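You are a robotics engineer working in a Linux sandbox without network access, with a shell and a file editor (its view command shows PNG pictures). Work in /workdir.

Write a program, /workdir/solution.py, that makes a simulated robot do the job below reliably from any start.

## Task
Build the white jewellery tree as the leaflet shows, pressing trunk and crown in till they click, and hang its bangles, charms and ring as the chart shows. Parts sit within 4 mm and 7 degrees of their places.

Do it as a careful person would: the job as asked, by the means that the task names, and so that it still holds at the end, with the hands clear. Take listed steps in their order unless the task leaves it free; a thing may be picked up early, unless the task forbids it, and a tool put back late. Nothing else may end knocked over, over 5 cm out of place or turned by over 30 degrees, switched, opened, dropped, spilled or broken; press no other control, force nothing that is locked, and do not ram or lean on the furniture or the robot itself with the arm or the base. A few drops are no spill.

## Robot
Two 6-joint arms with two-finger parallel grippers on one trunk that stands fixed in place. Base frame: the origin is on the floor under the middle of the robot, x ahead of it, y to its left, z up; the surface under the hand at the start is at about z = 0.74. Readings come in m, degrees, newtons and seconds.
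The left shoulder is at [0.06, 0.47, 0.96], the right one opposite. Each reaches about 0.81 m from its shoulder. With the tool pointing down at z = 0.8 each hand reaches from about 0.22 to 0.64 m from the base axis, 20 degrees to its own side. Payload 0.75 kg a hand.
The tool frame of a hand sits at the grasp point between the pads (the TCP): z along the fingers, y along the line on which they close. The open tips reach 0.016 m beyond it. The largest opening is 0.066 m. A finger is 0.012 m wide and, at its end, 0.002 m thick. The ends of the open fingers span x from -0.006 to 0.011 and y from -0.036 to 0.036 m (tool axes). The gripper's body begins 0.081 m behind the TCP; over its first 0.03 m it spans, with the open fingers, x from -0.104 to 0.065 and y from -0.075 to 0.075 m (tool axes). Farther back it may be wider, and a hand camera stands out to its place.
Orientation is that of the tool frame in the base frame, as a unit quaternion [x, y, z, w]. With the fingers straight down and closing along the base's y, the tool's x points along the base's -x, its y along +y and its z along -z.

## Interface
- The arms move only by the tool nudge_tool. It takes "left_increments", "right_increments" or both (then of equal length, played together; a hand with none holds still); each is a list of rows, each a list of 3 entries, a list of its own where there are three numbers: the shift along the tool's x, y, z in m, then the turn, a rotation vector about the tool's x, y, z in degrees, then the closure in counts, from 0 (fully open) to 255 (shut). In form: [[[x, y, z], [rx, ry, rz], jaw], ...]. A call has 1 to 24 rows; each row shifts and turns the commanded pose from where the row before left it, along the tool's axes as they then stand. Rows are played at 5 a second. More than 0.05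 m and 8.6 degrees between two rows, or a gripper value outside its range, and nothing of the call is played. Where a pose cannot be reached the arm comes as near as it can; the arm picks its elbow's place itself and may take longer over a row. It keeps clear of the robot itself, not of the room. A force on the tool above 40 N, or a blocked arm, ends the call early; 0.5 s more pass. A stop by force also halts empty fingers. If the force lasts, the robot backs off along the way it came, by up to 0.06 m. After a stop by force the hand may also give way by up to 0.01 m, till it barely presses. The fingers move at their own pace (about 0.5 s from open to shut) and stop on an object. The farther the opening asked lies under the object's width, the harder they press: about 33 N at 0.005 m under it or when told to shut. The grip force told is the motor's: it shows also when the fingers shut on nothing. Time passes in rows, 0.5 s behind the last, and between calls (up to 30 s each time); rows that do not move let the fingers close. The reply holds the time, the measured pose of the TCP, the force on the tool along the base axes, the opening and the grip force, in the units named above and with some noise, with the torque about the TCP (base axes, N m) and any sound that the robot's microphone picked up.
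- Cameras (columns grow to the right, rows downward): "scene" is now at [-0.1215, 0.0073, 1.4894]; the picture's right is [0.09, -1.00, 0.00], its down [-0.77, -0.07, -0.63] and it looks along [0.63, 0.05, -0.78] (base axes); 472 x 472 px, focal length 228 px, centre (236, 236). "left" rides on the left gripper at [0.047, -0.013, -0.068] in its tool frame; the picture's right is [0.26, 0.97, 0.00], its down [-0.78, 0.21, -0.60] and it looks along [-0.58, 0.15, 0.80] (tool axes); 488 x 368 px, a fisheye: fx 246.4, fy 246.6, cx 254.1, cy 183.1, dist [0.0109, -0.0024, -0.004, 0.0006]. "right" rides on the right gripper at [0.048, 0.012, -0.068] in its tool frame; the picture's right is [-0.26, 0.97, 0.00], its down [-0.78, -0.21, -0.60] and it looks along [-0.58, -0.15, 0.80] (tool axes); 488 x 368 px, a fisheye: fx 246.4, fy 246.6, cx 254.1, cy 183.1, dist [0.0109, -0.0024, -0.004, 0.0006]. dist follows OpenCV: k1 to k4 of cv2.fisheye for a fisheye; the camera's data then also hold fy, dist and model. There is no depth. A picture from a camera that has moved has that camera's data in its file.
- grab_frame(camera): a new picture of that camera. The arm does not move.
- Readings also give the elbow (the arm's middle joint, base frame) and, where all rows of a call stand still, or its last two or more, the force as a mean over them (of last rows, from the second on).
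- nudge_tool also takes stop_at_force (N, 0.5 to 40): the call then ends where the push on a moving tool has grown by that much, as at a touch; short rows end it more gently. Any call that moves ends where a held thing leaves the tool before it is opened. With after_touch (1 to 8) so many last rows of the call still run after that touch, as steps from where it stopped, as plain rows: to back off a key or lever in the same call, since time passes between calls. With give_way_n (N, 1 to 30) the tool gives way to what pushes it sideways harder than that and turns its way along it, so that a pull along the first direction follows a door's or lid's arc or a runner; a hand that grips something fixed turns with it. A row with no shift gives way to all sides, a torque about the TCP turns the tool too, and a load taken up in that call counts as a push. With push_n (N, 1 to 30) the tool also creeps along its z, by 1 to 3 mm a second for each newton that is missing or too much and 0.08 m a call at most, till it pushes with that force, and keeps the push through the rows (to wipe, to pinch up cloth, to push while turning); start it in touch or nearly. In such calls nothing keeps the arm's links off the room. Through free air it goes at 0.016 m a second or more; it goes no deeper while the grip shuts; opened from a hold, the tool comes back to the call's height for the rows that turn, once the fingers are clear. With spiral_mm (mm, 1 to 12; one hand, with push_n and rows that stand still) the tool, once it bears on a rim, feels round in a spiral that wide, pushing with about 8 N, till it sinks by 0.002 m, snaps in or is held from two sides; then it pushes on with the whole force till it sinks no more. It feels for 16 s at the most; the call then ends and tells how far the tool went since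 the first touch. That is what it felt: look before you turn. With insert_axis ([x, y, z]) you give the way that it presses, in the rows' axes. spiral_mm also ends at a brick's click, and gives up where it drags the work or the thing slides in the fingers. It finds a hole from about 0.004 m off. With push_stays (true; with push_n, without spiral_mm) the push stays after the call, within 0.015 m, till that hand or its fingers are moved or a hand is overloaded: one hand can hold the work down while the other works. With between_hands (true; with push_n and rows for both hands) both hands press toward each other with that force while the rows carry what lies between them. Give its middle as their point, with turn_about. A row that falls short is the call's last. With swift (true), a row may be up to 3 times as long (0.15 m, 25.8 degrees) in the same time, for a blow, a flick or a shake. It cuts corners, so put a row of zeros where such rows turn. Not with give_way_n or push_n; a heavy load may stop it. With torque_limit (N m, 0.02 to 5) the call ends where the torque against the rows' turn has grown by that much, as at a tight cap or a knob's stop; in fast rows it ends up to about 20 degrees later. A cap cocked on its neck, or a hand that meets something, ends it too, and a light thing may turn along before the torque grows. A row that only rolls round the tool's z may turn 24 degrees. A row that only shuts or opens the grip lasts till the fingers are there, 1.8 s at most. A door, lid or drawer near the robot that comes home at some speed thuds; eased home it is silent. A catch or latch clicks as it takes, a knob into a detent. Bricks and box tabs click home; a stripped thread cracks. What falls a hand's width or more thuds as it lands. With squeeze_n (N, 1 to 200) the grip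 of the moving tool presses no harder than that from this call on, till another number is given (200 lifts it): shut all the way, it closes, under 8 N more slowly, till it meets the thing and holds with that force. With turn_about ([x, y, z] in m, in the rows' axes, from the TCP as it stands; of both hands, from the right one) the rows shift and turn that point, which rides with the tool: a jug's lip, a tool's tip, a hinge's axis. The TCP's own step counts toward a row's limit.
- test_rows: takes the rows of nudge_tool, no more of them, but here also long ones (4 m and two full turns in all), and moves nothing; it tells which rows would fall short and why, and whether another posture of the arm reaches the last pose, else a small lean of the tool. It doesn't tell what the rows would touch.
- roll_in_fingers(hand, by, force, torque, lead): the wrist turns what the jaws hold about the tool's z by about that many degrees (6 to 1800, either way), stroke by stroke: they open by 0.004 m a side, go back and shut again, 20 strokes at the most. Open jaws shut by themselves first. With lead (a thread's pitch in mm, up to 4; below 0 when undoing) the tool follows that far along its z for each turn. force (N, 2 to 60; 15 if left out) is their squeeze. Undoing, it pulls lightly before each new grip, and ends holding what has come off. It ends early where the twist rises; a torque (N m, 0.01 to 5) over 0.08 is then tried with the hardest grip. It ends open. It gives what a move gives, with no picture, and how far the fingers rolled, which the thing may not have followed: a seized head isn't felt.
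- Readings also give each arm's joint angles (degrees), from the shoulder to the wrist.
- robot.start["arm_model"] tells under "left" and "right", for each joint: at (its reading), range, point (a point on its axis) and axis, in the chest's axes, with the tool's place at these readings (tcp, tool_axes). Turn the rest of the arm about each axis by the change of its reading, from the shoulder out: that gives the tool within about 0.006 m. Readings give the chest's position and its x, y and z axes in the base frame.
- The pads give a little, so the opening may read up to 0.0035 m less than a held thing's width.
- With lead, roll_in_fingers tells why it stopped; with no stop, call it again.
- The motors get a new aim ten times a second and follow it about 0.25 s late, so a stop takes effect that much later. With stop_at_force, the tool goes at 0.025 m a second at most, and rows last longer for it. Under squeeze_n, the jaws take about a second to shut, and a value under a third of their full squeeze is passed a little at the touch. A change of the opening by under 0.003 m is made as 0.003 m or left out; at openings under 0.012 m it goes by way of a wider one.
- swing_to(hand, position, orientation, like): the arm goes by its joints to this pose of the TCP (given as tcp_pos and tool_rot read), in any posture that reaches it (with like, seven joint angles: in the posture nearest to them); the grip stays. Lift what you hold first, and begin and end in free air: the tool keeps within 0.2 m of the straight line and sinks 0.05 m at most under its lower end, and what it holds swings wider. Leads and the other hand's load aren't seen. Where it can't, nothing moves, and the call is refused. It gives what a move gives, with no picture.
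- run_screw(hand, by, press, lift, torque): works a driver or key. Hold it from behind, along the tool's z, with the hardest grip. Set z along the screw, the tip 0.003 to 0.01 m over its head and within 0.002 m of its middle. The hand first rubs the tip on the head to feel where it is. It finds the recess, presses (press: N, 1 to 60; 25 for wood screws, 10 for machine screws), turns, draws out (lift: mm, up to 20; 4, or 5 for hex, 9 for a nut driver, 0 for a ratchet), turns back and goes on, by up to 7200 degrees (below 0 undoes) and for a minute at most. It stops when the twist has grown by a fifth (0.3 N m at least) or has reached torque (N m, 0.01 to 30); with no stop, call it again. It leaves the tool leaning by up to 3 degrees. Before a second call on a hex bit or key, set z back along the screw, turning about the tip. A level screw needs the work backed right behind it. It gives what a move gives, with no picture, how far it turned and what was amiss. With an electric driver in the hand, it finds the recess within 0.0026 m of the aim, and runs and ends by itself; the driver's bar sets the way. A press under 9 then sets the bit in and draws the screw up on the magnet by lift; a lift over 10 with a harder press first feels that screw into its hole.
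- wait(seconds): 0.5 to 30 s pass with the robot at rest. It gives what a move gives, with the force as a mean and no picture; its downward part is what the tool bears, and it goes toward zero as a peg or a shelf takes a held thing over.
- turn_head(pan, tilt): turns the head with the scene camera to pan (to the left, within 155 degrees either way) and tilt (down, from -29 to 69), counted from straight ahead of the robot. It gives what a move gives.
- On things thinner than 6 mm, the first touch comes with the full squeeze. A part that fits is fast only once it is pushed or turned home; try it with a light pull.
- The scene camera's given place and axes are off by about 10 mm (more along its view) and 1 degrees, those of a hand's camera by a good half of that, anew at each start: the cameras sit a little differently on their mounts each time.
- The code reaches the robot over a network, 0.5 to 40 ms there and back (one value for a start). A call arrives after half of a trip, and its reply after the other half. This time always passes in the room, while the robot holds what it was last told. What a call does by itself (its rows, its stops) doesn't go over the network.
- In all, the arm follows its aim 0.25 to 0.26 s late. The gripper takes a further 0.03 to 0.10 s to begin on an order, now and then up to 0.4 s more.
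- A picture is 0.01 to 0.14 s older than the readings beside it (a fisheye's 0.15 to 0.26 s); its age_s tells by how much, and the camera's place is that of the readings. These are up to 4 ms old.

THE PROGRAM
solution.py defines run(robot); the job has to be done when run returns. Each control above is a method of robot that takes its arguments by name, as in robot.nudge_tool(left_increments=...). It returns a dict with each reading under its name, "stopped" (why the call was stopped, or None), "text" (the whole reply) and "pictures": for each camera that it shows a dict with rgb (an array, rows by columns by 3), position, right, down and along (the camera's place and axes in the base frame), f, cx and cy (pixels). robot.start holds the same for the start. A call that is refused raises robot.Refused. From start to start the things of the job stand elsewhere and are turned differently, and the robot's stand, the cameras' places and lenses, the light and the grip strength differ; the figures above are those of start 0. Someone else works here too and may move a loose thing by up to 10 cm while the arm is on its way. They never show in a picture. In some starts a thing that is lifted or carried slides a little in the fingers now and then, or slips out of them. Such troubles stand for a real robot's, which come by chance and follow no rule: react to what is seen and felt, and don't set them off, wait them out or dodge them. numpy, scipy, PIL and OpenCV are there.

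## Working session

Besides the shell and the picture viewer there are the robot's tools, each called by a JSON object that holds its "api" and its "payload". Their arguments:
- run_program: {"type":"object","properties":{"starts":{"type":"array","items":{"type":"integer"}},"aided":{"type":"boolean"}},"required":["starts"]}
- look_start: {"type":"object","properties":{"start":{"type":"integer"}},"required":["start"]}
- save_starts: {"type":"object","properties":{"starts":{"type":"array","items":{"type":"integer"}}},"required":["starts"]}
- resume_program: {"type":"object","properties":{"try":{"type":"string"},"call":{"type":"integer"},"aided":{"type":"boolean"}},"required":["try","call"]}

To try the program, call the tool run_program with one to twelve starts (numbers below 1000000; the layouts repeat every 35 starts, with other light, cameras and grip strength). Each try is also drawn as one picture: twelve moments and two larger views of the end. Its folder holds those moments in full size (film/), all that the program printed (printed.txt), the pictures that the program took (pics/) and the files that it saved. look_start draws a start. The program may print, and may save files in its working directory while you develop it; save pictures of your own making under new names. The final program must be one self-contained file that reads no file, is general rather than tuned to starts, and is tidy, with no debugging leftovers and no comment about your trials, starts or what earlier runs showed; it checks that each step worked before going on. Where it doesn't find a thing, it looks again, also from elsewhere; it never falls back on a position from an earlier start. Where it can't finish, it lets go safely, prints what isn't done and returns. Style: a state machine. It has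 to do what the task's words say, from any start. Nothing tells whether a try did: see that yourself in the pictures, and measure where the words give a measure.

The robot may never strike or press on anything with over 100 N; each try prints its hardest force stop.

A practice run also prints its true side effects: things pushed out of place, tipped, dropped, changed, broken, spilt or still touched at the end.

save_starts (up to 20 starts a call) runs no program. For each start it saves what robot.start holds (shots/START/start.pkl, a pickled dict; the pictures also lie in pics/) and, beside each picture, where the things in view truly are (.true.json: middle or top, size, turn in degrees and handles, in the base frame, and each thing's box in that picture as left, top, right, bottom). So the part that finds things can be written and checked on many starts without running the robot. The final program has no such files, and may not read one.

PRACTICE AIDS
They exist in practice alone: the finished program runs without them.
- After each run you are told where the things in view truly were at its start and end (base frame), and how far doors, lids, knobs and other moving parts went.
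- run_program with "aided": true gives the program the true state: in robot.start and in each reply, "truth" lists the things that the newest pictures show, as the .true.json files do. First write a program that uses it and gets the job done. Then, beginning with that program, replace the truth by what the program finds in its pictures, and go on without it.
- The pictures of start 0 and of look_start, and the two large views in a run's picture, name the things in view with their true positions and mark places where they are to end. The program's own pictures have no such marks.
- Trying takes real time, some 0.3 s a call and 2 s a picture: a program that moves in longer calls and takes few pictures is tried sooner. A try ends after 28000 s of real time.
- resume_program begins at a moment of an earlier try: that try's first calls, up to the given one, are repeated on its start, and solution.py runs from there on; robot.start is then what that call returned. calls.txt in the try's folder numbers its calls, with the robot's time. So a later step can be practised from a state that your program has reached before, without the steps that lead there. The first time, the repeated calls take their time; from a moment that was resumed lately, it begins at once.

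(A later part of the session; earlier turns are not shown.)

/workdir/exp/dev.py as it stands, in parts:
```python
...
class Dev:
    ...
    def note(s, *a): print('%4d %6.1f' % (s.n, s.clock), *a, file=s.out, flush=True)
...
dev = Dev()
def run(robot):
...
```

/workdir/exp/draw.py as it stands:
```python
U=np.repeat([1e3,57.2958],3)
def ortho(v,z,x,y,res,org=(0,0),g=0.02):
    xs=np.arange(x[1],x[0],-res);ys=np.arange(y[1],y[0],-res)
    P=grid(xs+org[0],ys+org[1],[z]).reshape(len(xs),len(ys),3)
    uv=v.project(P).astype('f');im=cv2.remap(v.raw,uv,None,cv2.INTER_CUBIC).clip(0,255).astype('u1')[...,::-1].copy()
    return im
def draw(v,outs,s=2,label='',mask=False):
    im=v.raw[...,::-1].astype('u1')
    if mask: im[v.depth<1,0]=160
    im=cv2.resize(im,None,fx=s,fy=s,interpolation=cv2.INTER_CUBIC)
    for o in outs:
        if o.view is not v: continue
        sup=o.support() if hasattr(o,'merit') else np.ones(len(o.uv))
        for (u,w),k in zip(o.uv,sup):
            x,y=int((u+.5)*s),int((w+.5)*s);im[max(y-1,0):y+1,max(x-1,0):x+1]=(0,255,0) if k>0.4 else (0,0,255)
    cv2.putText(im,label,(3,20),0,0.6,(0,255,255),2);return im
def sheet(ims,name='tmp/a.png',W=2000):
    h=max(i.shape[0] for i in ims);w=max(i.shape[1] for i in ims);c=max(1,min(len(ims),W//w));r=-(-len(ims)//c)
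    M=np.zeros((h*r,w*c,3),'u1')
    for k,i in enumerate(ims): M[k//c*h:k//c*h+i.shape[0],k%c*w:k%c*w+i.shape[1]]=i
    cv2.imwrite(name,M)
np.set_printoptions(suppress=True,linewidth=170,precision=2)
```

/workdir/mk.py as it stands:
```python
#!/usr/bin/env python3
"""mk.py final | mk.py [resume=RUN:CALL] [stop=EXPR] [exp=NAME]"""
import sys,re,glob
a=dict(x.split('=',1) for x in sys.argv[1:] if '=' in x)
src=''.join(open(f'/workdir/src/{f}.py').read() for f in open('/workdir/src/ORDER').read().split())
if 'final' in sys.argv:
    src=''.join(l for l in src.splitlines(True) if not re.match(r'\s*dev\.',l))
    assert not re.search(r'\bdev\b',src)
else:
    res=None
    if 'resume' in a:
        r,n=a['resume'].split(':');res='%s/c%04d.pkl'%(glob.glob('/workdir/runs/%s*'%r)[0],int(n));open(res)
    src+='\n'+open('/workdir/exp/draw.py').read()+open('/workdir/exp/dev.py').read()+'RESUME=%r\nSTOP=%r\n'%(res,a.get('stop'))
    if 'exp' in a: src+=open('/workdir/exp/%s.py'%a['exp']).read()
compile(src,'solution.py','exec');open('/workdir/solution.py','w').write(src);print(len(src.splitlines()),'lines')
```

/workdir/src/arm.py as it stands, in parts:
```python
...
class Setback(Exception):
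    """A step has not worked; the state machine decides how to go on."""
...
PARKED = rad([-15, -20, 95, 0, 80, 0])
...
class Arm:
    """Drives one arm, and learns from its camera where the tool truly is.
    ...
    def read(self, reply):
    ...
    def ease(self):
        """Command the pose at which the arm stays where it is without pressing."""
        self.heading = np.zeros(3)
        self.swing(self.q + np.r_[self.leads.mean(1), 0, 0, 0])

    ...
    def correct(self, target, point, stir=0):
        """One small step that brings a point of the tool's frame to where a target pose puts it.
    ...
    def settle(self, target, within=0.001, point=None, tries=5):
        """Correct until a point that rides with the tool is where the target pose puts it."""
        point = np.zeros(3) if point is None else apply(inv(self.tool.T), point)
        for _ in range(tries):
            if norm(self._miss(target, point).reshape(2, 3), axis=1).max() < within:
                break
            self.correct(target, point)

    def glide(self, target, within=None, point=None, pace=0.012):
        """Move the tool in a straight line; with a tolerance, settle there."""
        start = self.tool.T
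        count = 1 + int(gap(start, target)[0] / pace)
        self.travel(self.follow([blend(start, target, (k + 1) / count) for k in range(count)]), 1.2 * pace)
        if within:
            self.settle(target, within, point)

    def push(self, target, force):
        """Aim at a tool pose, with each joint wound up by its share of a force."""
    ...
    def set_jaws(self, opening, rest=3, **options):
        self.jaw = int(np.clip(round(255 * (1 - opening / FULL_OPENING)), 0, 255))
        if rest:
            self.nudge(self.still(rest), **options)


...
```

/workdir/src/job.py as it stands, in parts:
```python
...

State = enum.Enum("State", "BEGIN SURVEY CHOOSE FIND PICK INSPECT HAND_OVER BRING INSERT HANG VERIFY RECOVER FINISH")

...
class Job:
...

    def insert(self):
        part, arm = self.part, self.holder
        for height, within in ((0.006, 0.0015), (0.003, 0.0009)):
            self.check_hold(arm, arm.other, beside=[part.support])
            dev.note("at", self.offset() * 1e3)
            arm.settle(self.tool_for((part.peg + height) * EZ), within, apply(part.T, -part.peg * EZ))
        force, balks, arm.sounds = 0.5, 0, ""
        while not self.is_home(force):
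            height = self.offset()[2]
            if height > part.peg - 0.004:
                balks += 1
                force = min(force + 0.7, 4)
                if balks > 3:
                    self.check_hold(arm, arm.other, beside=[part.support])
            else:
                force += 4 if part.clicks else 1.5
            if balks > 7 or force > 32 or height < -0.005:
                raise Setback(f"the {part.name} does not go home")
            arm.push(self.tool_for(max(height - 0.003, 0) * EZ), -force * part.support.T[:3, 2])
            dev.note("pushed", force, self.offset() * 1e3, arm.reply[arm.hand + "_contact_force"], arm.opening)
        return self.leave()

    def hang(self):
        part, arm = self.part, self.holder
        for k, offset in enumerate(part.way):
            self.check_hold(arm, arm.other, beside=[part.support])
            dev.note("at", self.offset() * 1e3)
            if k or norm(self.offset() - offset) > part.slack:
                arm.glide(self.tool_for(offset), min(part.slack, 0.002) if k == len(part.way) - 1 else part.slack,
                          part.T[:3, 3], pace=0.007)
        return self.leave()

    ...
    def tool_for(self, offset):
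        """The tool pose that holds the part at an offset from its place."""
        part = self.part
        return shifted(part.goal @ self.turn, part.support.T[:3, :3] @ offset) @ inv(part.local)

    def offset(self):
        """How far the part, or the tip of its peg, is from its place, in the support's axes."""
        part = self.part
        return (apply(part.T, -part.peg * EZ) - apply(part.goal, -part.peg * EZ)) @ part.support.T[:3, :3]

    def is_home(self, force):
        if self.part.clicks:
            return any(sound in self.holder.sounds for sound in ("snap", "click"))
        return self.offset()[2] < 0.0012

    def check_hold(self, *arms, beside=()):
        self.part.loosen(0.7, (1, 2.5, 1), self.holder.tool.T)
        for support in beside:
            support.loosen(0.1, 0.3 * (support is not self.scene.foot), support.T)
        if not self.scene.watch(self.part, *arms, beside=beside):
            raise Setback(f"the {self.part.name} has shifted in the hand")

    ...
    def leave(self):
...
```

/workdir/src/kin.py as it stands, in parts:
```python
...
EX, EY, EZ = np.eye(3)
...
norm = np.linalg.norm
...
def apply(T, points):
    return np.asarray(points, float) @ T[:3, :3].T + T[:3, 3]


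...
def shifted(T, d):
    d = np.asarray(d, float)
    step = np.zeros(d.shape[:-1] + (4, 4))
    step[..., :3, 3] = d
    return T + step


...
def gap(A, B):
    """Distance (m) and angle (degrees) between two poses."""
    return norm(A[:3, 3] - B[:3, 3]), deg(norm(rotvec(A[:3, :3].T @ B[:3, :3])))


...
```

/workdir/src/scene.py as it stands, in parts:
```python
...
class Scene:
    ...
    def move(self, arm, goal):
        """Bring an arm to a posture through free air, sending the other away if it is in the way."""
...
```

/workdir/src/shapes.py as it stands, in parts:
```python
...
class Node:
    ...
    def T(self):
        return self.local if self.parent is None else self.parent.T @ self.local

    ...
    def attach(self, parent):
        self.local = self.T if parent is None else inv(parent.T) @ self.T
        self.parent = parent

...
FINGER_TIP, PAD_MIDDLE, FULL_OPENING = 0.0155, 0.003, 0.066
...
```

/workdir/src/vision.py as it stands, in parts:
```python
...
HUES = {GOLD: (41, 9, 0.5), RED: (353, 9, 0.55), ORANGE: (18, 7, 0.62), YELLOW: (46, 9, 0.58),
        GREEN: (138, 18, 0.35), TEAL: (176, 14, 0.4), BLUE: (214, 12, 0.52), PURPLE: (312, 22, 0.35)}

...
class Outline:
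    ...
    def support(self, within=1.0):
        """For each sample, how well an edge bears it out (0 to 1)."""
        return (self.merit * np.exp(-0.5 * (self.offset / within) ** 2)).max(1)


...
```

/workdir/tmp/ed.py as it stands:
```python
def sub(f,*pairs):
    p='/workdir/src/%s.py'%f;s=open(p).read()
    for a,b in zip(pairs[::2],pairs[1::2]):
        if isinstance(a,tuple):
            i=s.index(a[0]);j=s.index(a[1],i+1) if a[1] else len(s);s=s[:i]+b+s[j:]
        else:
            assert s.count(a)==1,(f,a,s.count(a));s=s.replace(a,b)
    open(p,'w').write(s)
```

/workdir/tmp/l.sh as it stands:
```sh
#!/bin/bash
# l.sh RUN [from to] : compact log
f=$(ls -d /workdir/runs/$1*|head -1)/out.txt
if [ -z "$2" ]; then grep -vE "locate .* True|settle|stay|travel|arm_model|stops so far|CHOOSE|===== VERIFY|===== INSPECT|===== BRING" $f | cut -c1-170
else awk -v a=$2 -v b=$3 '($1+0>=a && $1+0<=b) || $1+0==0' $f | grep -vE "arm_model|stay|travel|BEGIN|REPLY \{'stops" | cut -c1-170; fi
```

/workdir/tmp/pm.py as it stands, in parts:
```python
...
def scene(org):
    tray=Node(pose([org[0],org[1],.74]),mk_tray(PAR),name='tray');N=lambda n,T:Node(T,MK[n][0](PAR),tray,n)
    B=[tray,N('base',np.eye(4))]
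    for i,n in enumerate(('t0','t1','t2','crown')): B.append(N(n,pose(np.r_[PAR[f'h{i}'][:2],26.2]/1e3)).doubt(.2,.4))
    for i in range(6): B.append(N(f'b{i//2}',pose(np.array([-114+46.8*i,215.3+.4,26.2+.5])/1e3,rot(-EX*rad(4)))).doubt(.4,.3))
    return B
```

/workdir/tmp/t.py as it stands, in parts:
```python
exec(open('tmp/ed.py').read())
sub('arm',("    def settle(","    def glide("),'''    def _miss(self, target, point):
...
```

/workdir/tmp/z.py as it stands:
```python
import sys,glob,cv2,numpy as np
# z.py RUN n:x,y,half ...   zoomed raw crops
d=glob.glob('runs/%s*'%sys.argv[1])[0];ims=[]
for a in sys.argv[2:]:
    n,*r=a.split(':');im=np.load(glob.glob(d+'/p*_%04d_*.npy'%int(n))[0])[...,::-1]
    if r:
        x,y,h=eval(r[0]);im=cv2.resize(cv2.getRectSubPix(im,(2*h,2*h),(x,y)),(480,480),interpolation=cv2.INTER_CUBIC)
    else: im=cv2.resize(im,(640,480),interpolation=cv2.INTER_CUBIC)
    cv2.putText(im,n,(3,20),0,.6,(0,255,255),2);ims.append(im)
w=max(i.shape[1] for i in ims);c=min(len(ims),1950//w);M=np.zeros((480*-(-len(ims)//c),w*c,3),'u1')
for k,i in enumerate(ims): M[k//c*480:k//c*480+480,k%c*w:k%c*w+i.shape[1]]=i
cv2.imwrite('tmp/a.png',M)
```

```bash
cd /workdir && tmp/l.sh 017 | cut -c12-150 | head -80
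```

```text
 first [-0.07  2.64 20.14] tilt [ 1.1 -1.3 -1.4] slip 2.1 -4.8 0.0
 STIR 1
 down [ 0.93 -0.73 16.19] tilt [ 0.8  0.3 -0.1] slip 0.2 3.3 0.0
 down [-0.53  0.27 12.37] tilt [1.2 0.7 0. ] slip 0.1 0.1 0.0
 stir [0.02 0.1  9.22] tilt [ 1.3  0.6 -0.2] slip 0.1 3.6 0.0
 STIR 2
 down [ 0.27  0.92 16.15] tilt [ 0.6  0.2 -0.2] slip 0.4 1.6 0.0
 down [-0.05  1.24 13.9 ] tilt [ 0.5  0.3 -0.1] slip 0.2 1.7 0.0
 stir [-0.13 -0.18 12.77] tilt [-0.3  0.5  0.2] slip 0.7 5.3 0.0
 stir [-0.15  0.01 12.  ] tilt [-0.7  0.7  0. ] slip 1.0 0.4 0.0
 stir [-0.32  0.05  8.99] tilt [-0.5 -0.3 -0. ] slip 0.2 1.1 0.0
 STIR 1
 down [ 0.86 -0.4  18.17] tilt [-0.1 -0.1  0. ] slip 0.1 2.1 1.0
 down [ 0.41  0.24 14.85] tilt [ 0.4 -0.1 -0. ] slip 0.1 0.4 0.0
 down [ 0.61  0.09 15.05] tilt [ 0.2 -0.1 -0.1] slip 0.2 2.7 1.0
 down [-0.67 -0.02 12.37] tilt [ 0.4  0.5 -0.4] slip 0.4 -0.7 0.0
 stir [-0.45  0.2  10.27] tilt [1.  1.5 0.1] slip 1.3 1.7 0.0
 down [0.05 0.28 9.21] tilt [ 1.2  1.1 -0. ] slip 0.1 1.8 0.0
 STIR 2
 down [ 0.3  -0.28 19.73] tilt [ 0.3  0.2 -0.2] slip 0.2 2.1 0.0
 down [ 0.99  0.68 17.12] tilt [ 0.   0.  -0.1] slip 0.1 0.9 0.0
 down [ 0.16  0.34 15.6 ] tilt [-0.1 -0.2 -0.2] slip 0.2 1.0 0.0
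 down [ 0.56 -0.32 15.29] tilt [-0.5 -0.6 -0.3] slip 0.4 1.1 0.0
 down [-0.1   0.29 12.9 ] tilt [-0.7 -0.5  0. ] slip 0.1 1.4 0.0
 stir [ 0.15 -0.04 11.06] tilt [-1.8 -0.8 -0.2] slip 0.8 1.2 0.0
 down [-0.6  -0.06 11.81] tilt [-1.1 -0.3 -0.1] slip 0.8 -0.3 0.0
 stir [-0.19 -0.18  9.08] tilt [-0.3 -0.2 -0.3] slip 0.3 1.2 0.0
 STIR 1.5
 down [ 0.3   0.81 15.99] tilt [-1.2 -0.6  0.1] slip 0.4 1.2 0.0
 down [ 0.03  0.87 13.34] tilt [-0.3 -0.4 -0. ] slip 0.3 -0.6 0.0
 stir [-0.22 -0.3  11.08] tilt [ 0.   0.3 -0.1] slip 0.4 -1.3 0.0
 down [-0.27  0.09  8.81] tilt [ 0.4  0.4 -0.2] slip 0.4 0.8 0.0
 STIR 3
 down [ 0.89 -0.08 19.04] tilt [ 0.   0.4 -0.3] slip 0.2 0.7 1.0
 down [ 1.18 -0.04 18.47] tilt [ 0.  -0.2  0.2] slip 0.3 -0.2 0.0
 down [-0.14  0.31 15.38] tilt [ 0.3  0.2 -0.2] slip 0.4 -2.2 0.0
 down [-0.78  0.1  14.72] tilt [0.5 0.3 0.1] slip 0.3 1.2 0.0
 down [-0.35 -0.64 13.24] tilt [ 0.1  0.3 -0.1] slip 0.3 1.8 0.0
 stir [ 0.24 -0.   10.67] tilt [ 0.2  1.7 -0. ] slip 1.7 0.8 0.0
 down [-0.31 -0.4   9.24] tilt [ 0.6  1.4 -0.2] slip 0.7 0.5 0.0
 STIR 1.5
 down [-0.3   0.39 16.41] tilt [ 0.6  0.2 -0.2] slip 0.1 2.3 0.0
 down [-0.48 -0.58 15.46] tilt [ 0.2  0.5 -0.2] slip 0.4 2.4 0.0
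 down [-0.69  0.35 13.79] tilt [ 0.1  0.3 -0.2] slip 0.2 2.5 0.0
 stir [-0.79 -0.26 10.32] tilt [-0.4 -0.2  0.2] slip 0.3 -1.1 0.0
 down [-0.61 -0.18  9.55] tilt [-0.4 -0.2  0.2] slip 0.2 1.8 0.0
 down [-0.17  0.18  7.8 ] tilt [-0.3 -0.9 -0.1] slip 0.5 2.3 0.0
 STIR 1.5
 down [-0.11  0.88 15.38] tilt [-0.6 -0.1 -0.1] slip 0.1 2.2 0.0
 down [-0.08 -0.65 14.22] tilt [-0.8  0.1 -0.1] slip 0.3 2.9 0.0
 down [-0.52 -0.06 10.06] tilt [-0.6 -0.3 -0.1] slip 0.6 -0.4 0.0
 down [-0.84 -0.36  8.43] tilt [-0.7  0.  -0.1] slip 0.4 1.1 0.0
 end wall 228 cpu 12
```

```bash
cd /workdir
cat > tmp/e.py <<'EOF'
exec(open('tmp/ed.py').read())
sub('job',('    def insert(self):','    def hang(self):'),'''    def insert(self):
        part, arm = self.part, self.holder
        arm.sounds = ""
        for _ in range(30):
            self.check_hold(arm, arm.other, beside=[part.support])
            *aside, height = self.offset()
            depth, tilt = part.peg - height, gap(part.T, part.goal @ self.turn)[1]
            dev.note("at", self.offset() * 1e3, "tilt %.1f" % tilt, arm.reply[arm.hand + "_contact_force"][2], arm.urge[1])
            tip, balked = -part.peg * EZ, arm.urge[1] > 3
            if norm(aside) < 0.003 and height < (0.009 if part.clicks else 0.002 if arm.urge[1] else 0.001):
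                return State.PRESS if part.clicks else self.leave()
            if balked or depth < -0.006 or norm(aside) > 0.003 or depth < 0.001 and (norm(aside) > 0.002 or tilt > 3):
                arm.settle(self.tool_for((part.peg + 0.0035) * EZ), 0.0013, apply(part.T, tip))
            else:
                stir = 0.0013 * (0.0002 < depth < 0.003 or depth > 0 and arm.urge[1] > 0)
                arm.correct(self.tool_for((height - (0.002 if depth < 0.003 else 0.003)) * EZ), apply(part.local, tip), stir)
        raise Setback(f"the {part.name} does not go in")

    def press(self):
        part, arm = self.part, self.holder
        for force in range(2, 32, 4):
            if "snap" in arm.sounds or "click" in arm.sounds:
                return self.leave()
            arm.push(self.tool_for(max(self.offset()[2] - 0.004, 0) * EZ), -force * part.support.T[:3, 2])
            dev.note("pushed", force, self.offset() * 1e3, arm.reply[arm.hand + "_contact_force"], arm.opening)
        raise Setback(f"the {part.name} does not click")

''',('    def is_home(self, force):','    def check_hold'),'',
'INSERT HANG','INSERT PRESS HANG')
sub('vision','GREEN: (138, 18, 0.35)','GREEN: (130, 22, 0.35)')
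EOF
python3 tmp/e.py
cat > exp/e10.py <<'EOF'
def experiment(job):
    while True:
        try: return job.run()
        except Setback as e:
            dev.note('SETBACK', e, traceback.format_exc().count('\n'))
            for arm in job.scene.arms:
                arm.ease()
                if arm.held:
                    try: arm.glide(shifted(arm.tool.T, 0.03 * EZ)); job.scene.move(arm, PARKED)
                    except Setback as e: dev.note('again', e)
                arm.held = None; arm.set_jaws(FULL_OPENING)
            job.part.attach(None); job.part.found = False; job.part.placed = True; job.state = State.CHOOSE
            for p in job.scene.parts:
                if p.support is job.part: p.placed = True
EOF
./mk.py exp=e10
python3 - <<'EOF'
import cv2,numpy as np,glob
ims=[]
for s in (27,18,4,8,7,17,10,28,26,34,70,71):
    im=cv2.imread(glob.glob('/workdir/shots/%d/pics/*scene.png'%s)[0])[150:330,90:400]
    im=cv2.resize(im,None,fx=2.1,fy=2.1,interpolation=cv2.INTER_CUBIC);cv2.putText(im,str(s),(3,20),0,.7,(0,255,255),2);ims.append(im)
cv2.imwrite('/workdir/tmp/a.png',np.vstack([np.hstack(ims[i:i+3]) for i in range(0,12,3)]))
EOF
```

```text
2127 lines
```

View /workdir/tmp/a.png

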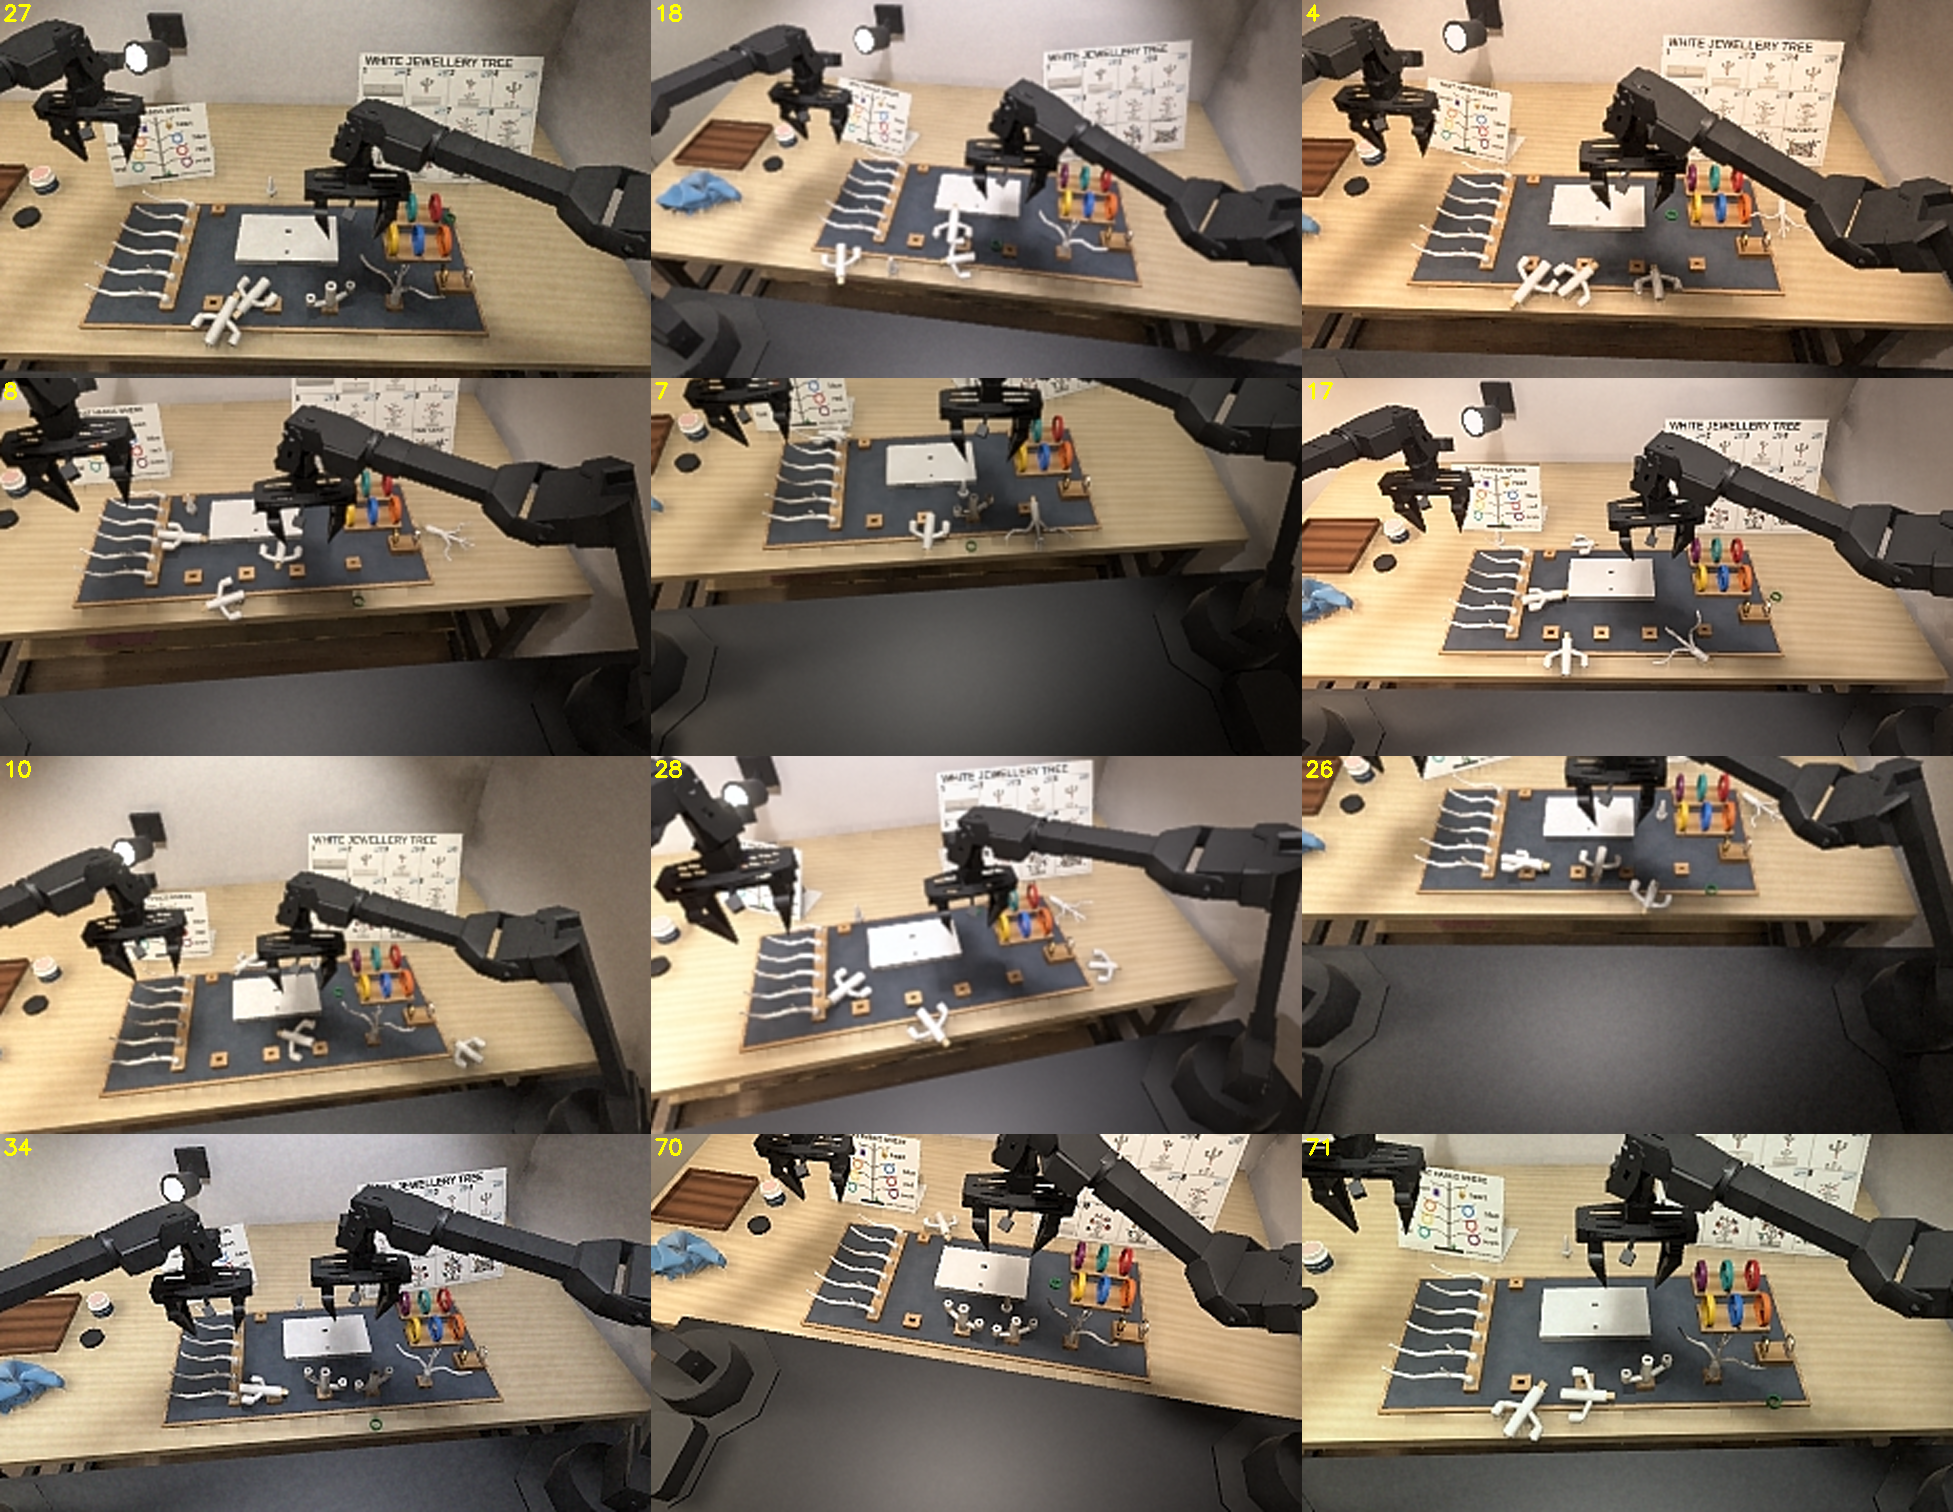

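{"api": "run_program", "payload": {"starts": [13,16], "aided": true}}

```text
start 13: the program ran to its end; ended at 946 s after 812 calls; force stops 0; side effects: none; picture: runs/018_start13/film.png
truly, at the start (base frame, m): long bough middle [0.391, 0.231, 0.789], turned 90.0 degrees; purple resin bangle middle [0.625, -0.265, 0.783], turned 0.0 degrees; long bough middle [0.438, 0.231, 0.789], turned 90.0 degrees; teal resin bangle middle [0.625, -0.317, 0.783], turned 0.0 degrees; medium bough middle [0.485, 0.222, 0.789], turned 90.0 degrees; red resin bangle middle [0.625, -0.369, 0.783], turned 0.0 degrees; medium bough middle [0.532, 0.222, 0.789], turned 90.0 degrees; yellow resin bangle middle [0.533, -0.265, 0.783], turned 0.0 degrees; short bough middle [0.578, 0.213, 0.79], turned 90.0 degrees; blue resin bangle middle [0.533, -0.317, 0.783], turned 0.0 degrees; short bough middle [0.625, 0.213, 0.79], turned 90.0 degrees; orange resin bangle middle [0.533, -0.369, 0.783], turned 0.0 degrees; heart hoop charm middle [0.443, -0.35, 0.781], turned 0.0 degrees; square hoop charm middle [0.443, -0.395, 0.781], turned 0.0 degrees; green resin ring middle [0.632, -0.149, 0.756], turned -97.0 degrees; long trunk piece middle [0.39, 0.08, 0.804], turned -90.0 degrees
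truly, at the end (base frame, m): long bough middle [0.59, -0.143, 0.869], turned -70.0 degrees; purple resin bangle middle [0.595, -0.154, 0.844], turned 22.0 degrees; long bough middle [0.516, 0.462, 0.747], turned -99.0 degrees; teal resin bangle middle [0.624, -0.314, 0.784], turned 1.0 degrees; medium bough middle [0.508, -0.126, 0.945], turned -120.0 degrees; red resin bangle middle [0.624, -0.366, 0.784], turned 1.0 degrees; medium bough middle [0.605, 0.037, 0.945], turned 60.0 degrees; yellow resin bangle middle [0.606, 0.042, 0.92], turned 169.0 degrees; short bough middle [0.418, 0.458, 0.745], turned -166.0 degrees; blue resin bangle middle [0.532, -0.315, 0.784], turned 1.0 degrees; short bough middle [0.53, 0.036, 1.006], turned 108.0 degrees; orange resin bangle middle [0.532, -0.367, 0.784], turned 1.0 degrees; heart hoop charm middle [0.529, -0.084, 1.035], turned -21.0 degrees; square hoop charm middle [0.585, -0.003, 1.035], turned 138.0 degrees; ring spur middle [0.439, 0.581, 0.749], turned 39.0 degrees; green resin ring middle [0.629, -0.146, 0.756], turned -97.0 degrees

start 16: the program ran to its end; ended at 500 s after 353 calls; force stops 0; side effects: none; picture: runs/018_start16/film.png
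truly, at the start (base frame, m): long bough middle [0.341, 0.281, 0.789], turned 90.0 degrees; purple resin bangle middle [0.575, -0.215, 0.783], turned 0.0 degrees; long bough middle [0.388, 0.281, 0.789], turned 90.0 degrees; teal resin bangle middle [0.575, -0.267, 0.783], turned 0.0 degrees; medium bough middle [0.435, 0.272, 0.789], turned 90.0 degrees; red resin bangle middle [0.575, -0.319, 0.783], turned 0.0 degrees; medium bough middle [0.482, 0.272, 0.789], turned 90.0 degrees; yellow resin bangle middle [0.483, -0.215, 0.783], turned 0.0 degrees; short bough middle [0.528, 0.263, 0.79], turned 90.0 degrees; blue resin bangle middle [0.483, -0.267, 0.783], turned 0.0 degrees; short bough middle [0.575, 0.263, 0.79], turned 90.0 degrees; orange resin bangle middle [0.483, -0.319, 0.783], turned 0.0 degrees; heart hoop charm middle [0.393, -0.3, 0.781], turned 0.0 degrees; square hoop charm middle [0.393, -0.345, 0.781], turned 0.0 degrees; ring spur middle [0.453, 0.151, 0.781], turned 83.0 degrees; green resin ring middle [0.268, -0.11, 0.745], turned 105.0 degrees
truly, at the end (base frame, m): long bough middle [0.456, 0.306, 0.754], turned 125.0 degrees; purple resin bangle middle [0.6, -0.263, 0.784], turned -5.0 degrees; long bough middle [0.575, -0.625, 0.747], turned -103.0 degrees; teal resin bangle middle [0.596, -0.315, 0.784], turned -5.0 degrees; medium bough middle [0.502, 0.234, 0.789], turned 85.0 degrees; red resin bangle middle [0.593, -0.367, 0.784], turned -5.0 degrees; medium bough middle [0.566, -0.629, 0.75], turned -49.0 degrees; yellow resin bangle middle [0.509, -0.255, 0.784], turned -5.0 degrees; short bough middle [0.594, 0.217, 0.79], turned 85.0 degrees; blue resin bangle middle [0.504, -0.307, 0.784], turned -5.0 degrees;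 short bough middle [0.64, 0.213, 0.79], turned 85.0 degrees; orange resin bangle middle [0.5, -0.359, 0.784], turned -5.0 degrees; heart hoop charm middle [0.412, -0.332, 0.781], turned -5.0 degrees; square hoop charm middle [0.408, -0.377, 0.781], turned -5.0 degrees; ring spur middle [0.467, 0.083, 0.76], turned 142.0 degrees; green resin ring middle [0.268, -0.11, 0.745], turned 105.0 degrees
```

```bash
cd /workdir && tmp/l.sh 018_start16 | grep -vE " at | pushed " | cut -c1-140 | head -70; echo; tmp/l.sh 018_start13 | grep -E "SETB|VERIFY|grip|pass|REPLY|False" | cut -c1-140
```

```text
   0    0.0 ===== BEGIN  wall 0 cpu 0
   5    9.4 tray [462.56   6.42 740.  ]
  12   17.4 mount True [ -2.25   2.84 -11.58   0.55   0.46   0.33]
  19   25.3 mount True [ 5.19 -7.56 -5.63 -0.13 -0.35 -0.01]
  19   25.3 ===== SURVEY  wall 19 cpu 3
  33   54.9 left [0.93 1.01 1.08] [ 4.74  9.12  1.38 -0.27 -0.14  0.33] [-0.93  0.49 -0.12  3.56 -0.59  1.7 ] [-0.07  0.06  0.06  0.1  -0.03
  46   77.2 right [0.96 0.99 1.05] [ 7.72  7.83  0.27 -0.12  0.08  0.2 ] [ 0.54  0.34 -0.5  -2.2   0.55  1.59] [ 0.03 -0.04 -0.24 -0.07  0.0
  47   81.2 ===== PICK long trunk wall 56 cpu 4
  55   95.9 grip left 0.0203 0.022 32.5 [ 0.27 -1.02 34.87]
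  58   98.9 place cost 0.8200899464381921
  59  102.2 ===== INSERT long trunk wall 76 cpu 8
  61  102.2 locate camera blur 0.9 share 0.66 w 20 fill 0.91 False [ 0.03 -0.18 -0.1   0.03  0.03 -0.01] [1.14 1.23 1.32 0.2  0.13 0.16]
  64  103.3 locate camera blur 0.9 share 0.65 w 20 fill 0.92 False [ 0.01 -0.16 -0.07  0.03  0.03  0.01] [1.14 1.23 1.31 0.2  0.13 0.16]
  67  104.4 locate camera blur 0.9 share 0.64 w 20 fill 0.92 False [ 0.01 -0.25 -0.13  0.05  0.03 -0.01] [1.14 1.23 1.32 0.2  0.13 0.16]
  70  105.5 locate camera blur 0.9 share 0.64 w 20 fill 0.91 False [ 0.01 -0.29 -0.15  0.05  0.03 -0.02] [1.14 1.23 1.32 0.2  0.13 0.16]
  73  107.7 locate camera blur 0.9 share 0.64 w 20 fill 0.92 False [ 0.02 -0.29 -0.16  0.05  0.03 -0.02] [1.14 1.23 1.32 0.2  0.13 0.16]
  73  107.7 ===== PRESS long trunk wall 90 cpu 8
  76  110.6 REPLY {'heard': 'snap'}
  82  115.7 locate camera blur 0.9 share 0.66 w 20 fill 0.91 False [ 0.01 -0.24 -0.11  0.06  0.06  0.02] [1.15 1.24 1.32 0.2  0.13 0.16]
  82  115.7 VERIFY long trunk True [ 0.12  0.1  -0.02] [ 0.02  0.06 -0.02  0.14 -0.41 -0.53]
  82  115.7 ===== PICK medium trunk wall 102 cpu 9
  88  125.7 grip left 0.0187 0.02054 33.3 [ 0.   -1.3  64.55]
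  91  128.8 place cost 0.9423281431190416
  94  141.8 ===== INSERT medium trunk wall 130 cpu 12
 111  149.8 ===== PRESS medium trunk wall 152 cpu 13
 114  152.8 REPLY {'heard': 'snap'}
 120  157.8 VERIFY medium trunk True [-0.19 -0.   -0.11] [-0.13  0.06 -0.11 -0.25  0.2   0.34]
 120  157.8 ===== PICK short trunk wall 166 cpu 14
 129  177.4 grip left 0.0172 0.019 33.0 [ 0.   -1.3  49.25]
 132  180.5 place cost 0.812372304251749
 135  193.8 ===== INSERT short trunk wall 196 cpu 16
 151  201.3 ===== PRESS short trunk wall 213 cpu 17
 153  203.4 REPLY {'heard': 'snap'}
 159  208.4 VERIFY short trunk True [ 0.13 -0.06  0.15] [ 0.07  0.01  0.15 -0.26 -0.24 -0.03]
 159  208.4 ===== PICK crown wall 224 cpu 17
 171  228.1 grip right 0.0062 0.007 32.9 [ 0.65  1.12 59.25]
 174  231.1 place cost 1.1403035302178464
 179  243.9 ===== INSERT crown wall 255 cpu 21
 180  243.9 locate camera blur 1.6 share 0.51 w 6 fill 0.73 False [ 0.16 -0.05  0.01  0.    0.01  0.02] [0.58 0.58 0.54 0.18 0.17 0.16]
 183  245.3 locate camera blur 0.7 share 0.64 w 14 fill 0.82 False [ 0.04  0.12  0.1  -0.03  0.    0.  ] [0.42 0.32 0.3  0.13 0.16 0.15]
 186  246.7 locate camera blur 0.6 share 0.65 w 23 fill 0.93 False [-0.01 -0.04 -0.06  0.01 -0.    0.  ] [0.38 0.29 0.26 0.12 0.16 0.14]
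 193  249.5 ===== PRESS crown wall 273 cpu 23
 195  251.9 REPLY {'heard': 'snap'}
 201  256.9 VERIFY crown True [ 0.23 -0.27  0.6 ] [ 0.07 -0.26  0.6  -0.02 -0.63  0.18]
 201  256.9 ===== PICK long right bough wall 286 cpu 24
 212  274.1 grip left 0.0055 0.0062 32.7 [-0.72 72.11 27.45]
 215  277.1 place cost inf
 215  277.1 ===== HAND_OVER long right bough wall 311 cpu 26
 215  277.1 pass 12.665559321143087 [[  65.55    5.93  129.88 -116.15   39.33  -19.27]
 [  49.28   43.46   77.73  -88.73  -51.33   87.98]]
 216  280.3 REPLY {'stopped': 'stopped in row 8 (left hand): the held thing left the tool; the commanded pose is now the measured one', 'sto
 217  281.0 SETBACK stopped in row 8 (left hand): the held thing left the tool; the commanded pose is now the measured one 25
 224  293.8 ===== PICK long left bough wall 329 cpu 27
 227  301.4 locate camera blur 0.7 share 0.27 w 279 fill 0.59 False [-0.98  0.81  0.59  0.41 -0.38 -0.51] [0.44 0.31 0.38 0.05 0.07 0.07]
 229  303.3 locate camera blur 0.7 share 0.22 w 247 fill 0.56 False [-0.35  1.82  0.09  0.31 -0.27 -0.08] [0.5  0.26 0.38 0.05 0.09 0.08]
 231  306.6 grip left 0.0082 0.0076 33.1 [-0.27 18.8  25.84]
 234  309.6 locate camera blur 0.8 share 0.11 w 199 fill 0.45 False [ 0.35  0.25  0.72  0.07 -0.15  0.15] [0.53 0.34 0.37 0.11 0.12 0.07]
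 234  309.6 place cost 2.1320555209646104
 235  312.3 REPLY {'stopped': 'stopped in row 7 (left hand): the held thing left the tool; the commanded pose is now the measured one', 'sto
 236  313.1 SETBACK stopped in row 7 (left hand): the held thing left the tool; the commanded pose is now the measured one 25
 242  323.4 ===== PICK medium right bough wall 372 cpu 28
 244  329.9 locate camera blur 0.7 share 0.19 w 331 fill 0.66 False [-0.19  0.65  0.25  0.63 -0.27  0.32] [0.57 0.38 0.44 0.06 0.1  0.1 ]
 246  331.9 locate camera blur 0.7 share 0.22 w 280 fill 0.62 False [-0.51  0.62  0.12  0.68 -0.45  0.58] [0.53 0.35 0.44 0.06 0.09 0.1 ]
 248  334.9 grip left 0.0051 0.0062 32.7 [-0.38 68.49 27.6 ]
 251  337.9 locate camera blur 0.7 share 0.08 w 211 fill 0.53 False [-0.1  -0.74 -0.07  0.27 -0.01 -0.07] [0.57 0.49 0.39 0.13 0.11 0.1 ]
 251  337.9 place cost inf
 251  337.9 ===== HAND_OVER medium right bough wall 393 cpu 30
 251  337.9 pass 11.864904240010567 [[  28.48   23.38   90.06   52.43   62.59   78.71]
 [  65.49   46.27   76.56 -116.91   33.07  130.  ]]
 254  345.4 locate camera blur 0.8 share 0.08 w 352 fill 0.52 False [-0.3   0.43 -0.49  0.27 -0.1  -0.07] [0.6  0.57 0.44 0.11 0.11 0.11]

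  56   96.8 grip left 0.0203 0.022 32.6 [ 0.72 -1.25 79.41]
  75  115.6 REPLY {'heard': 'snap'}
  81  120.9 VERIFY long trunk True [ 0.17 -0.08 -0.16] [ 0.16 -0.09 -0.16  0.04 -0.06  0.15]
  89  132.4 grip left 0.0191 0.02054 33.0 [ 1.12 -0.65 64.55]
  95  144.2 locate camera blur 0.8 share 0.41 w 5 fill 0.72 False [-0.    0.01 -0.05  0.02 -0.02 -0.01] [0.6  0.59 0.54 0.13 0.15 0.14]
 101  148.0 locate camera blur 0.7 share 0.56 w 9 fill 0.64 False [ 0.01  0.02 -0.01  0.02 -0.01  0.  ] [0.55 0.4  0.36 0.12 0.13 0.11]
 104  149.1 locate camera blur 0.6 share 0.52 w 10 fill 0.68 False [ 0.03  0.06 -0.    0.05 -0.04 -0.01] [0.51 0.3  0.25 0.11 0.12 0.11]
 107  151.4 locate camera blur 0.6 share 0.58 w 13 fill 0.73 False [ 0.04  0.06  0.    0.05 -0.03 -0.01] [0.5  0.29 0.24 0.1  0.12 0.1 ]
 110  152.4 locate camera blur 0.6 share 0.47 w 12 fill 0.72 False [-0.14 -0.32 -0.06 -0.3   0.07 -0.16] [0.49 0.3  0.24 0.11 0.12 0.1 ]
 116  157.2 REPLY {'heard': 'snap'}
 122  162.4 VERIFY medium trunk True [ 0.28 -0.08 -0.02] [ 0.19 -0.08 -0.02 -0.01 -0.36  0.32]
 130  176.1 grip right 0.0171 0.019 33.5 [ 1.25  0.34 49.25]
 138  195.4 locate camera blur 1.4 share 0.39 w 4 fill 0.42 False [-0.04  0.09  0.09 -0.01  0.   -0.01] [0.55 0.57 0.54 0.17 0.17 0.17]
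 143  198.4 locate camera blur 1.0 share 0.50 w 9 fill 0.49 False [ 0.26 -0.    0.07 -0.02  0.01  0.03] [0.46 0.37 0.34 0.15 0.15 0.14]
 146  199.5 locate camera blur 0.6 share 0.54 w 16 fill 0.59 False [ 0.01 -0.    0.02 -0.03 -0.    0.  ] [0.37 0.3  0.25 0.14 0.14 0.12]
 149  200.5 locate camera blur 0.5 share 0.51 w 20 fill 0.59 False [ 0.02 -0.02  0.01 -0.02 -0.01  0.  ] [0.34 0.26 0.21 0.12 0.13 0.11]
 158  204.7 REPLY {'heard': 'snap'}
 164  209.9 VERIFY short trunk True [ 0.41  0.11 -0.06] [ 0.23  0.1  -0.07  0.05 -0.72 -0.08]
 173  228.4 grip right 0.0078 0.007 32.9 [ 0.65  1.12 59.25]
 183  243.9 locate camera blur 0.8 share 0.72 w 7 fill 0.70 False [-0.04  0.04  0.05 -0.02 -0.   -0.  ] [0.61 0.56 0.54 0.1  0.14 0.13]
 189  248.0 locate camera blur 0.6 share 0.56 w 10 fill 0.64 False [-0.05  0.03  0.   -0.03  0.04  0.05] [0.42 0.31 0.33 0.08 0.13 0.13]
 192  249.4 locate camera blur 0.5 share 0.58 w 10 fill 0.65 False [-0.11  0.03 -0.01 -0.01  0.06  0.06] [0.31 0.2  0.21 0.07 0.13 0.12]
 195  250.8 locate camera blur 0.4 share 0.59 w 10 fill 0.71 False [-0.12  0.04 -0.02  0.01  0.07  0.05] [0.28 0.17 0.18 0.06 0.13 0.12]
 198  252.1 locate camera blur 0.4 share 0.53 w 16 fill 0.70 False [-0.17  0.05 -0.02  0.03  0.12  0.06] [0.26 0.17 0.17 0.06 0.12 0.12]
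 203  256.1 REPLY {'heard': 'snap'}
 209  262.0 VERIFY crown True [0.55 0.07 0.69] [ 0.41  0.05  0.69  0.08 -0.55  0.25]
 215  273.4 grip left 0.0052 0.0062 33.3 [-0.92 73.25 27.12]
 218  276.5 pass 12.691475138295825 [[ 59.07  29.91 115.76  -1.1  -50.05  68.64]
 226  289.1 grip right 0.009 0.0076 33.1 [ 1.45 18.36 24.76]
 269  324.4 VERIFY long right bough True [-0.36  0.08  0.23] [-0.18  0.34  0.21 -2.21 -1.89  0.36]
 275  334.0 grip left 0.0078 0.0076 33.0 [-0.19 19.1  25.6 ]
 390  430.3 SETBACK the long left bough does not go in 10
 397  444.6 REPLY {'heard': 'thud'}
 408  460.6 grip left 0.0052 0.0062 32.8 [-0.38 68.49 27.6 ]
 411  463.6 pass 11.913021687061516 [[ 32.26  34.35 120.01 131.55  72.1   -2.22]
 421  483.2 grip right 0.0087 0.0076 32.8 [ 1.27 18.62 24.57]
 465  522.1 VERIFY medium right bough True [0.04 0.03 0.19] [-0.09  0.44  0.19 -1.92 -0.25  0.15]
 473  535.4 grip left 0.0067 0.0076 33.1 [-1.12 18.46 25.95]
 482  550.9 locate camera blur 1.0 share 0.28 w 221 fill 0.92 False [-0.84 -0.33  0.47 -0.11 -0.41 -0.31] [0.44 0.45 0.39 0.12 0.1  0.11]
 521  571.4 VERIFY medium left bough True [-0.18 -0.02  0.42] [-0.26  0.37  0.42 -1.87 -0.41  0.43]
 532  587.2 grip left 0.0041 0.005 32.6 [-1.88 84.21 47.52]
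 535  590.4 SETBACK the short right bough is not seen in the hand 10
 539  598.2 REPLY {'heard': 'thud'}
 547  610.2 grip left 0.0055 0.0062 32.5 [-0.34 39.05 27.45]
 580  637.2 VERIFY short left bough True [ 0.36 -0.24  0.11] [ 0.46  0.1   0.1  -1.78  0.86  0.83]
 588  650.6 grip left 0.0119 0.0125 32.9 [-0.92  0.53 27.94]
 593  662.8 SETBACK the left arm has no free way 13
 599  677.3 REPLY {'heard': 'thud'}
 610  694.4 grip right 0.0113 0.012 33.3 [-22.13  22.37   0.  ]
 636  728.6 VERIFY purple bangle True [-0.43 -1.85 -0.68] [ 0.81 -0.04  1.85 -2.83 -1.99  0.  ]
 643  738.3 grip right 0.0113 0.012 32.8 [-8.43 30.23  0.  ]
 646  741.3 pass 7.697028676420877 [[ 33.95  13.75 147.31 -33.58 -53.19 -63.31]
 652  753.7 locate camera blur 0.8 share 0.80 w 25 fill 0.88 False [ 0.54 -0.99 -0.65 -0.04 -0.2   0.08] [0.53 0.47 0.49 0.1  0.12 0.11]
 654  755.3 locate camera blur 0.8 share 0.82 w 22 fill 0.88 False [ 0.22 -0.55 -0.5  -0.06 -0.24 -0.07] [0.52 0.46 0.47 0.1  0.12 0.11]
 656  758.2 grip left 0.0113 0.012 32.7 [31.5  0.   0. ]
 660  762.3 locate camera blur 0.8 share 0.82 w 21 fill 0.88 False [ 0.27 -0.59 -0.47 -0.04 -0.19 -0.01] [0.51 0.45 0.46 0.11 0.12 0.11]
 681  785.3 VERIFY yellow bangle True [-0.55  0.55 -0.32] [ 0.55 -0.32  0.55  0.32 -0.13 -0.  ]
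 684  795.1 SETBACK the right arm has no free way 16
 688  801.9 SETBACK the right arm has no free way 16
 699  819.7 grip right 0.0038 0.0044 32.6 [-16.25   5.24   0.  ]
 702  822.7 pass 11.150673781328658 [[ 40.51  26.46 125.33 -25.84 -43.55 127.38]
 715  844.6 grip left 0.0038 0.0044 33.2 [16.62  1.61  0.  ]
 769  897.8 VERIFY square charm True [ 0.65  2.31 -0.11] [ 0.63 -0.11  2.31  0.15 -6.89 -1.61]
 777  910.6 grip right 0.0038 0.0044 33.1 [-16.62   1.61   0.  ]
 812  946.0 VERIFY heart charm True [ 0.92  0.21 -0.45] [ 0.67 -0.45 -0.66  1.02 14.31  0.09]
```

```bash
cd /workdir && sed -i 's/locate .\* True|/locate .* True|locate camera .* w [0-9]{1,2} |/' tmp/l.sh && tmp/l.sh 018_start16 208 217 | grep -v settle | cut -c1-140; python3 tmp/z.py 018_start16 $(ls runs/018_start16/p*.npy | sed 's/.*_\([0-9]\{4\}\)_.*/\1/' | awk '$1>=203 && $1<=227' | tr '\n' ' ')
```

```text
 209  270.2 locate camera blur 0.5 share 0.79 w 194 fill 0.96 True [-0.07 -0.24  0.11 -0.03  0.02 -0.04] [0.22 0.19 0.15 0.04 0.06 0.04]
 209  270.2 locate long right bough blur 2.5 share 0.57 w 146 fill 0.81 True [-0.35  0.3  -0.03  0.16 -0.26 -0.23] [0.28 0.19 0.25 0.19 0.3 
 212  274.1 grip left 0.0055 0.0062 32.7 [-0.72 72.11 27.45]
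 214  277.1 ===== INSPECT long right bough wall 310 cpu 26
 215  277.1 locate camera blur 0.6 share 0.55 w 63 fill 0.84 True [-2.    1.61  1.16 -0.38  0.17 -0.26] [0.36 0.48 0.3  0.11 0.09 0.11]
 215  277.1 locate long right bough blur 9.5 share 0.54 w 71 fill 0.77 True [  5.97   2.99 -14.99  10.14  -3.06   1.59] [1.37 0.54 1.18 0.79
 215  277.1 place cost inf
 215  277.1 ===== HAND_OVER long right bough wall 311 cpu 26
 215  277.1 pass 12.665559321143087 [[  65.55    5.93  129.88 -116.15   39.33  -19.27]
 [  49.28   43.46   77.73  -88.73  -51.33   87.98]]
 216  280.3 REPLY {'stopped': 'stopped in row 8 (left hand): the held thing left the tool; the commanded pose is now the measured one', 'sto
 217  281.0 SETBACK stopped in row 8 (left hand): the held thing left the tool; the commanded pose is now the measured one 25
 [  65.49   46.27   76.56 -116.91   33.07  130.  ]]
 [ 37.71  27.66 117.4  136.92  42.31 124.5 ]]
```

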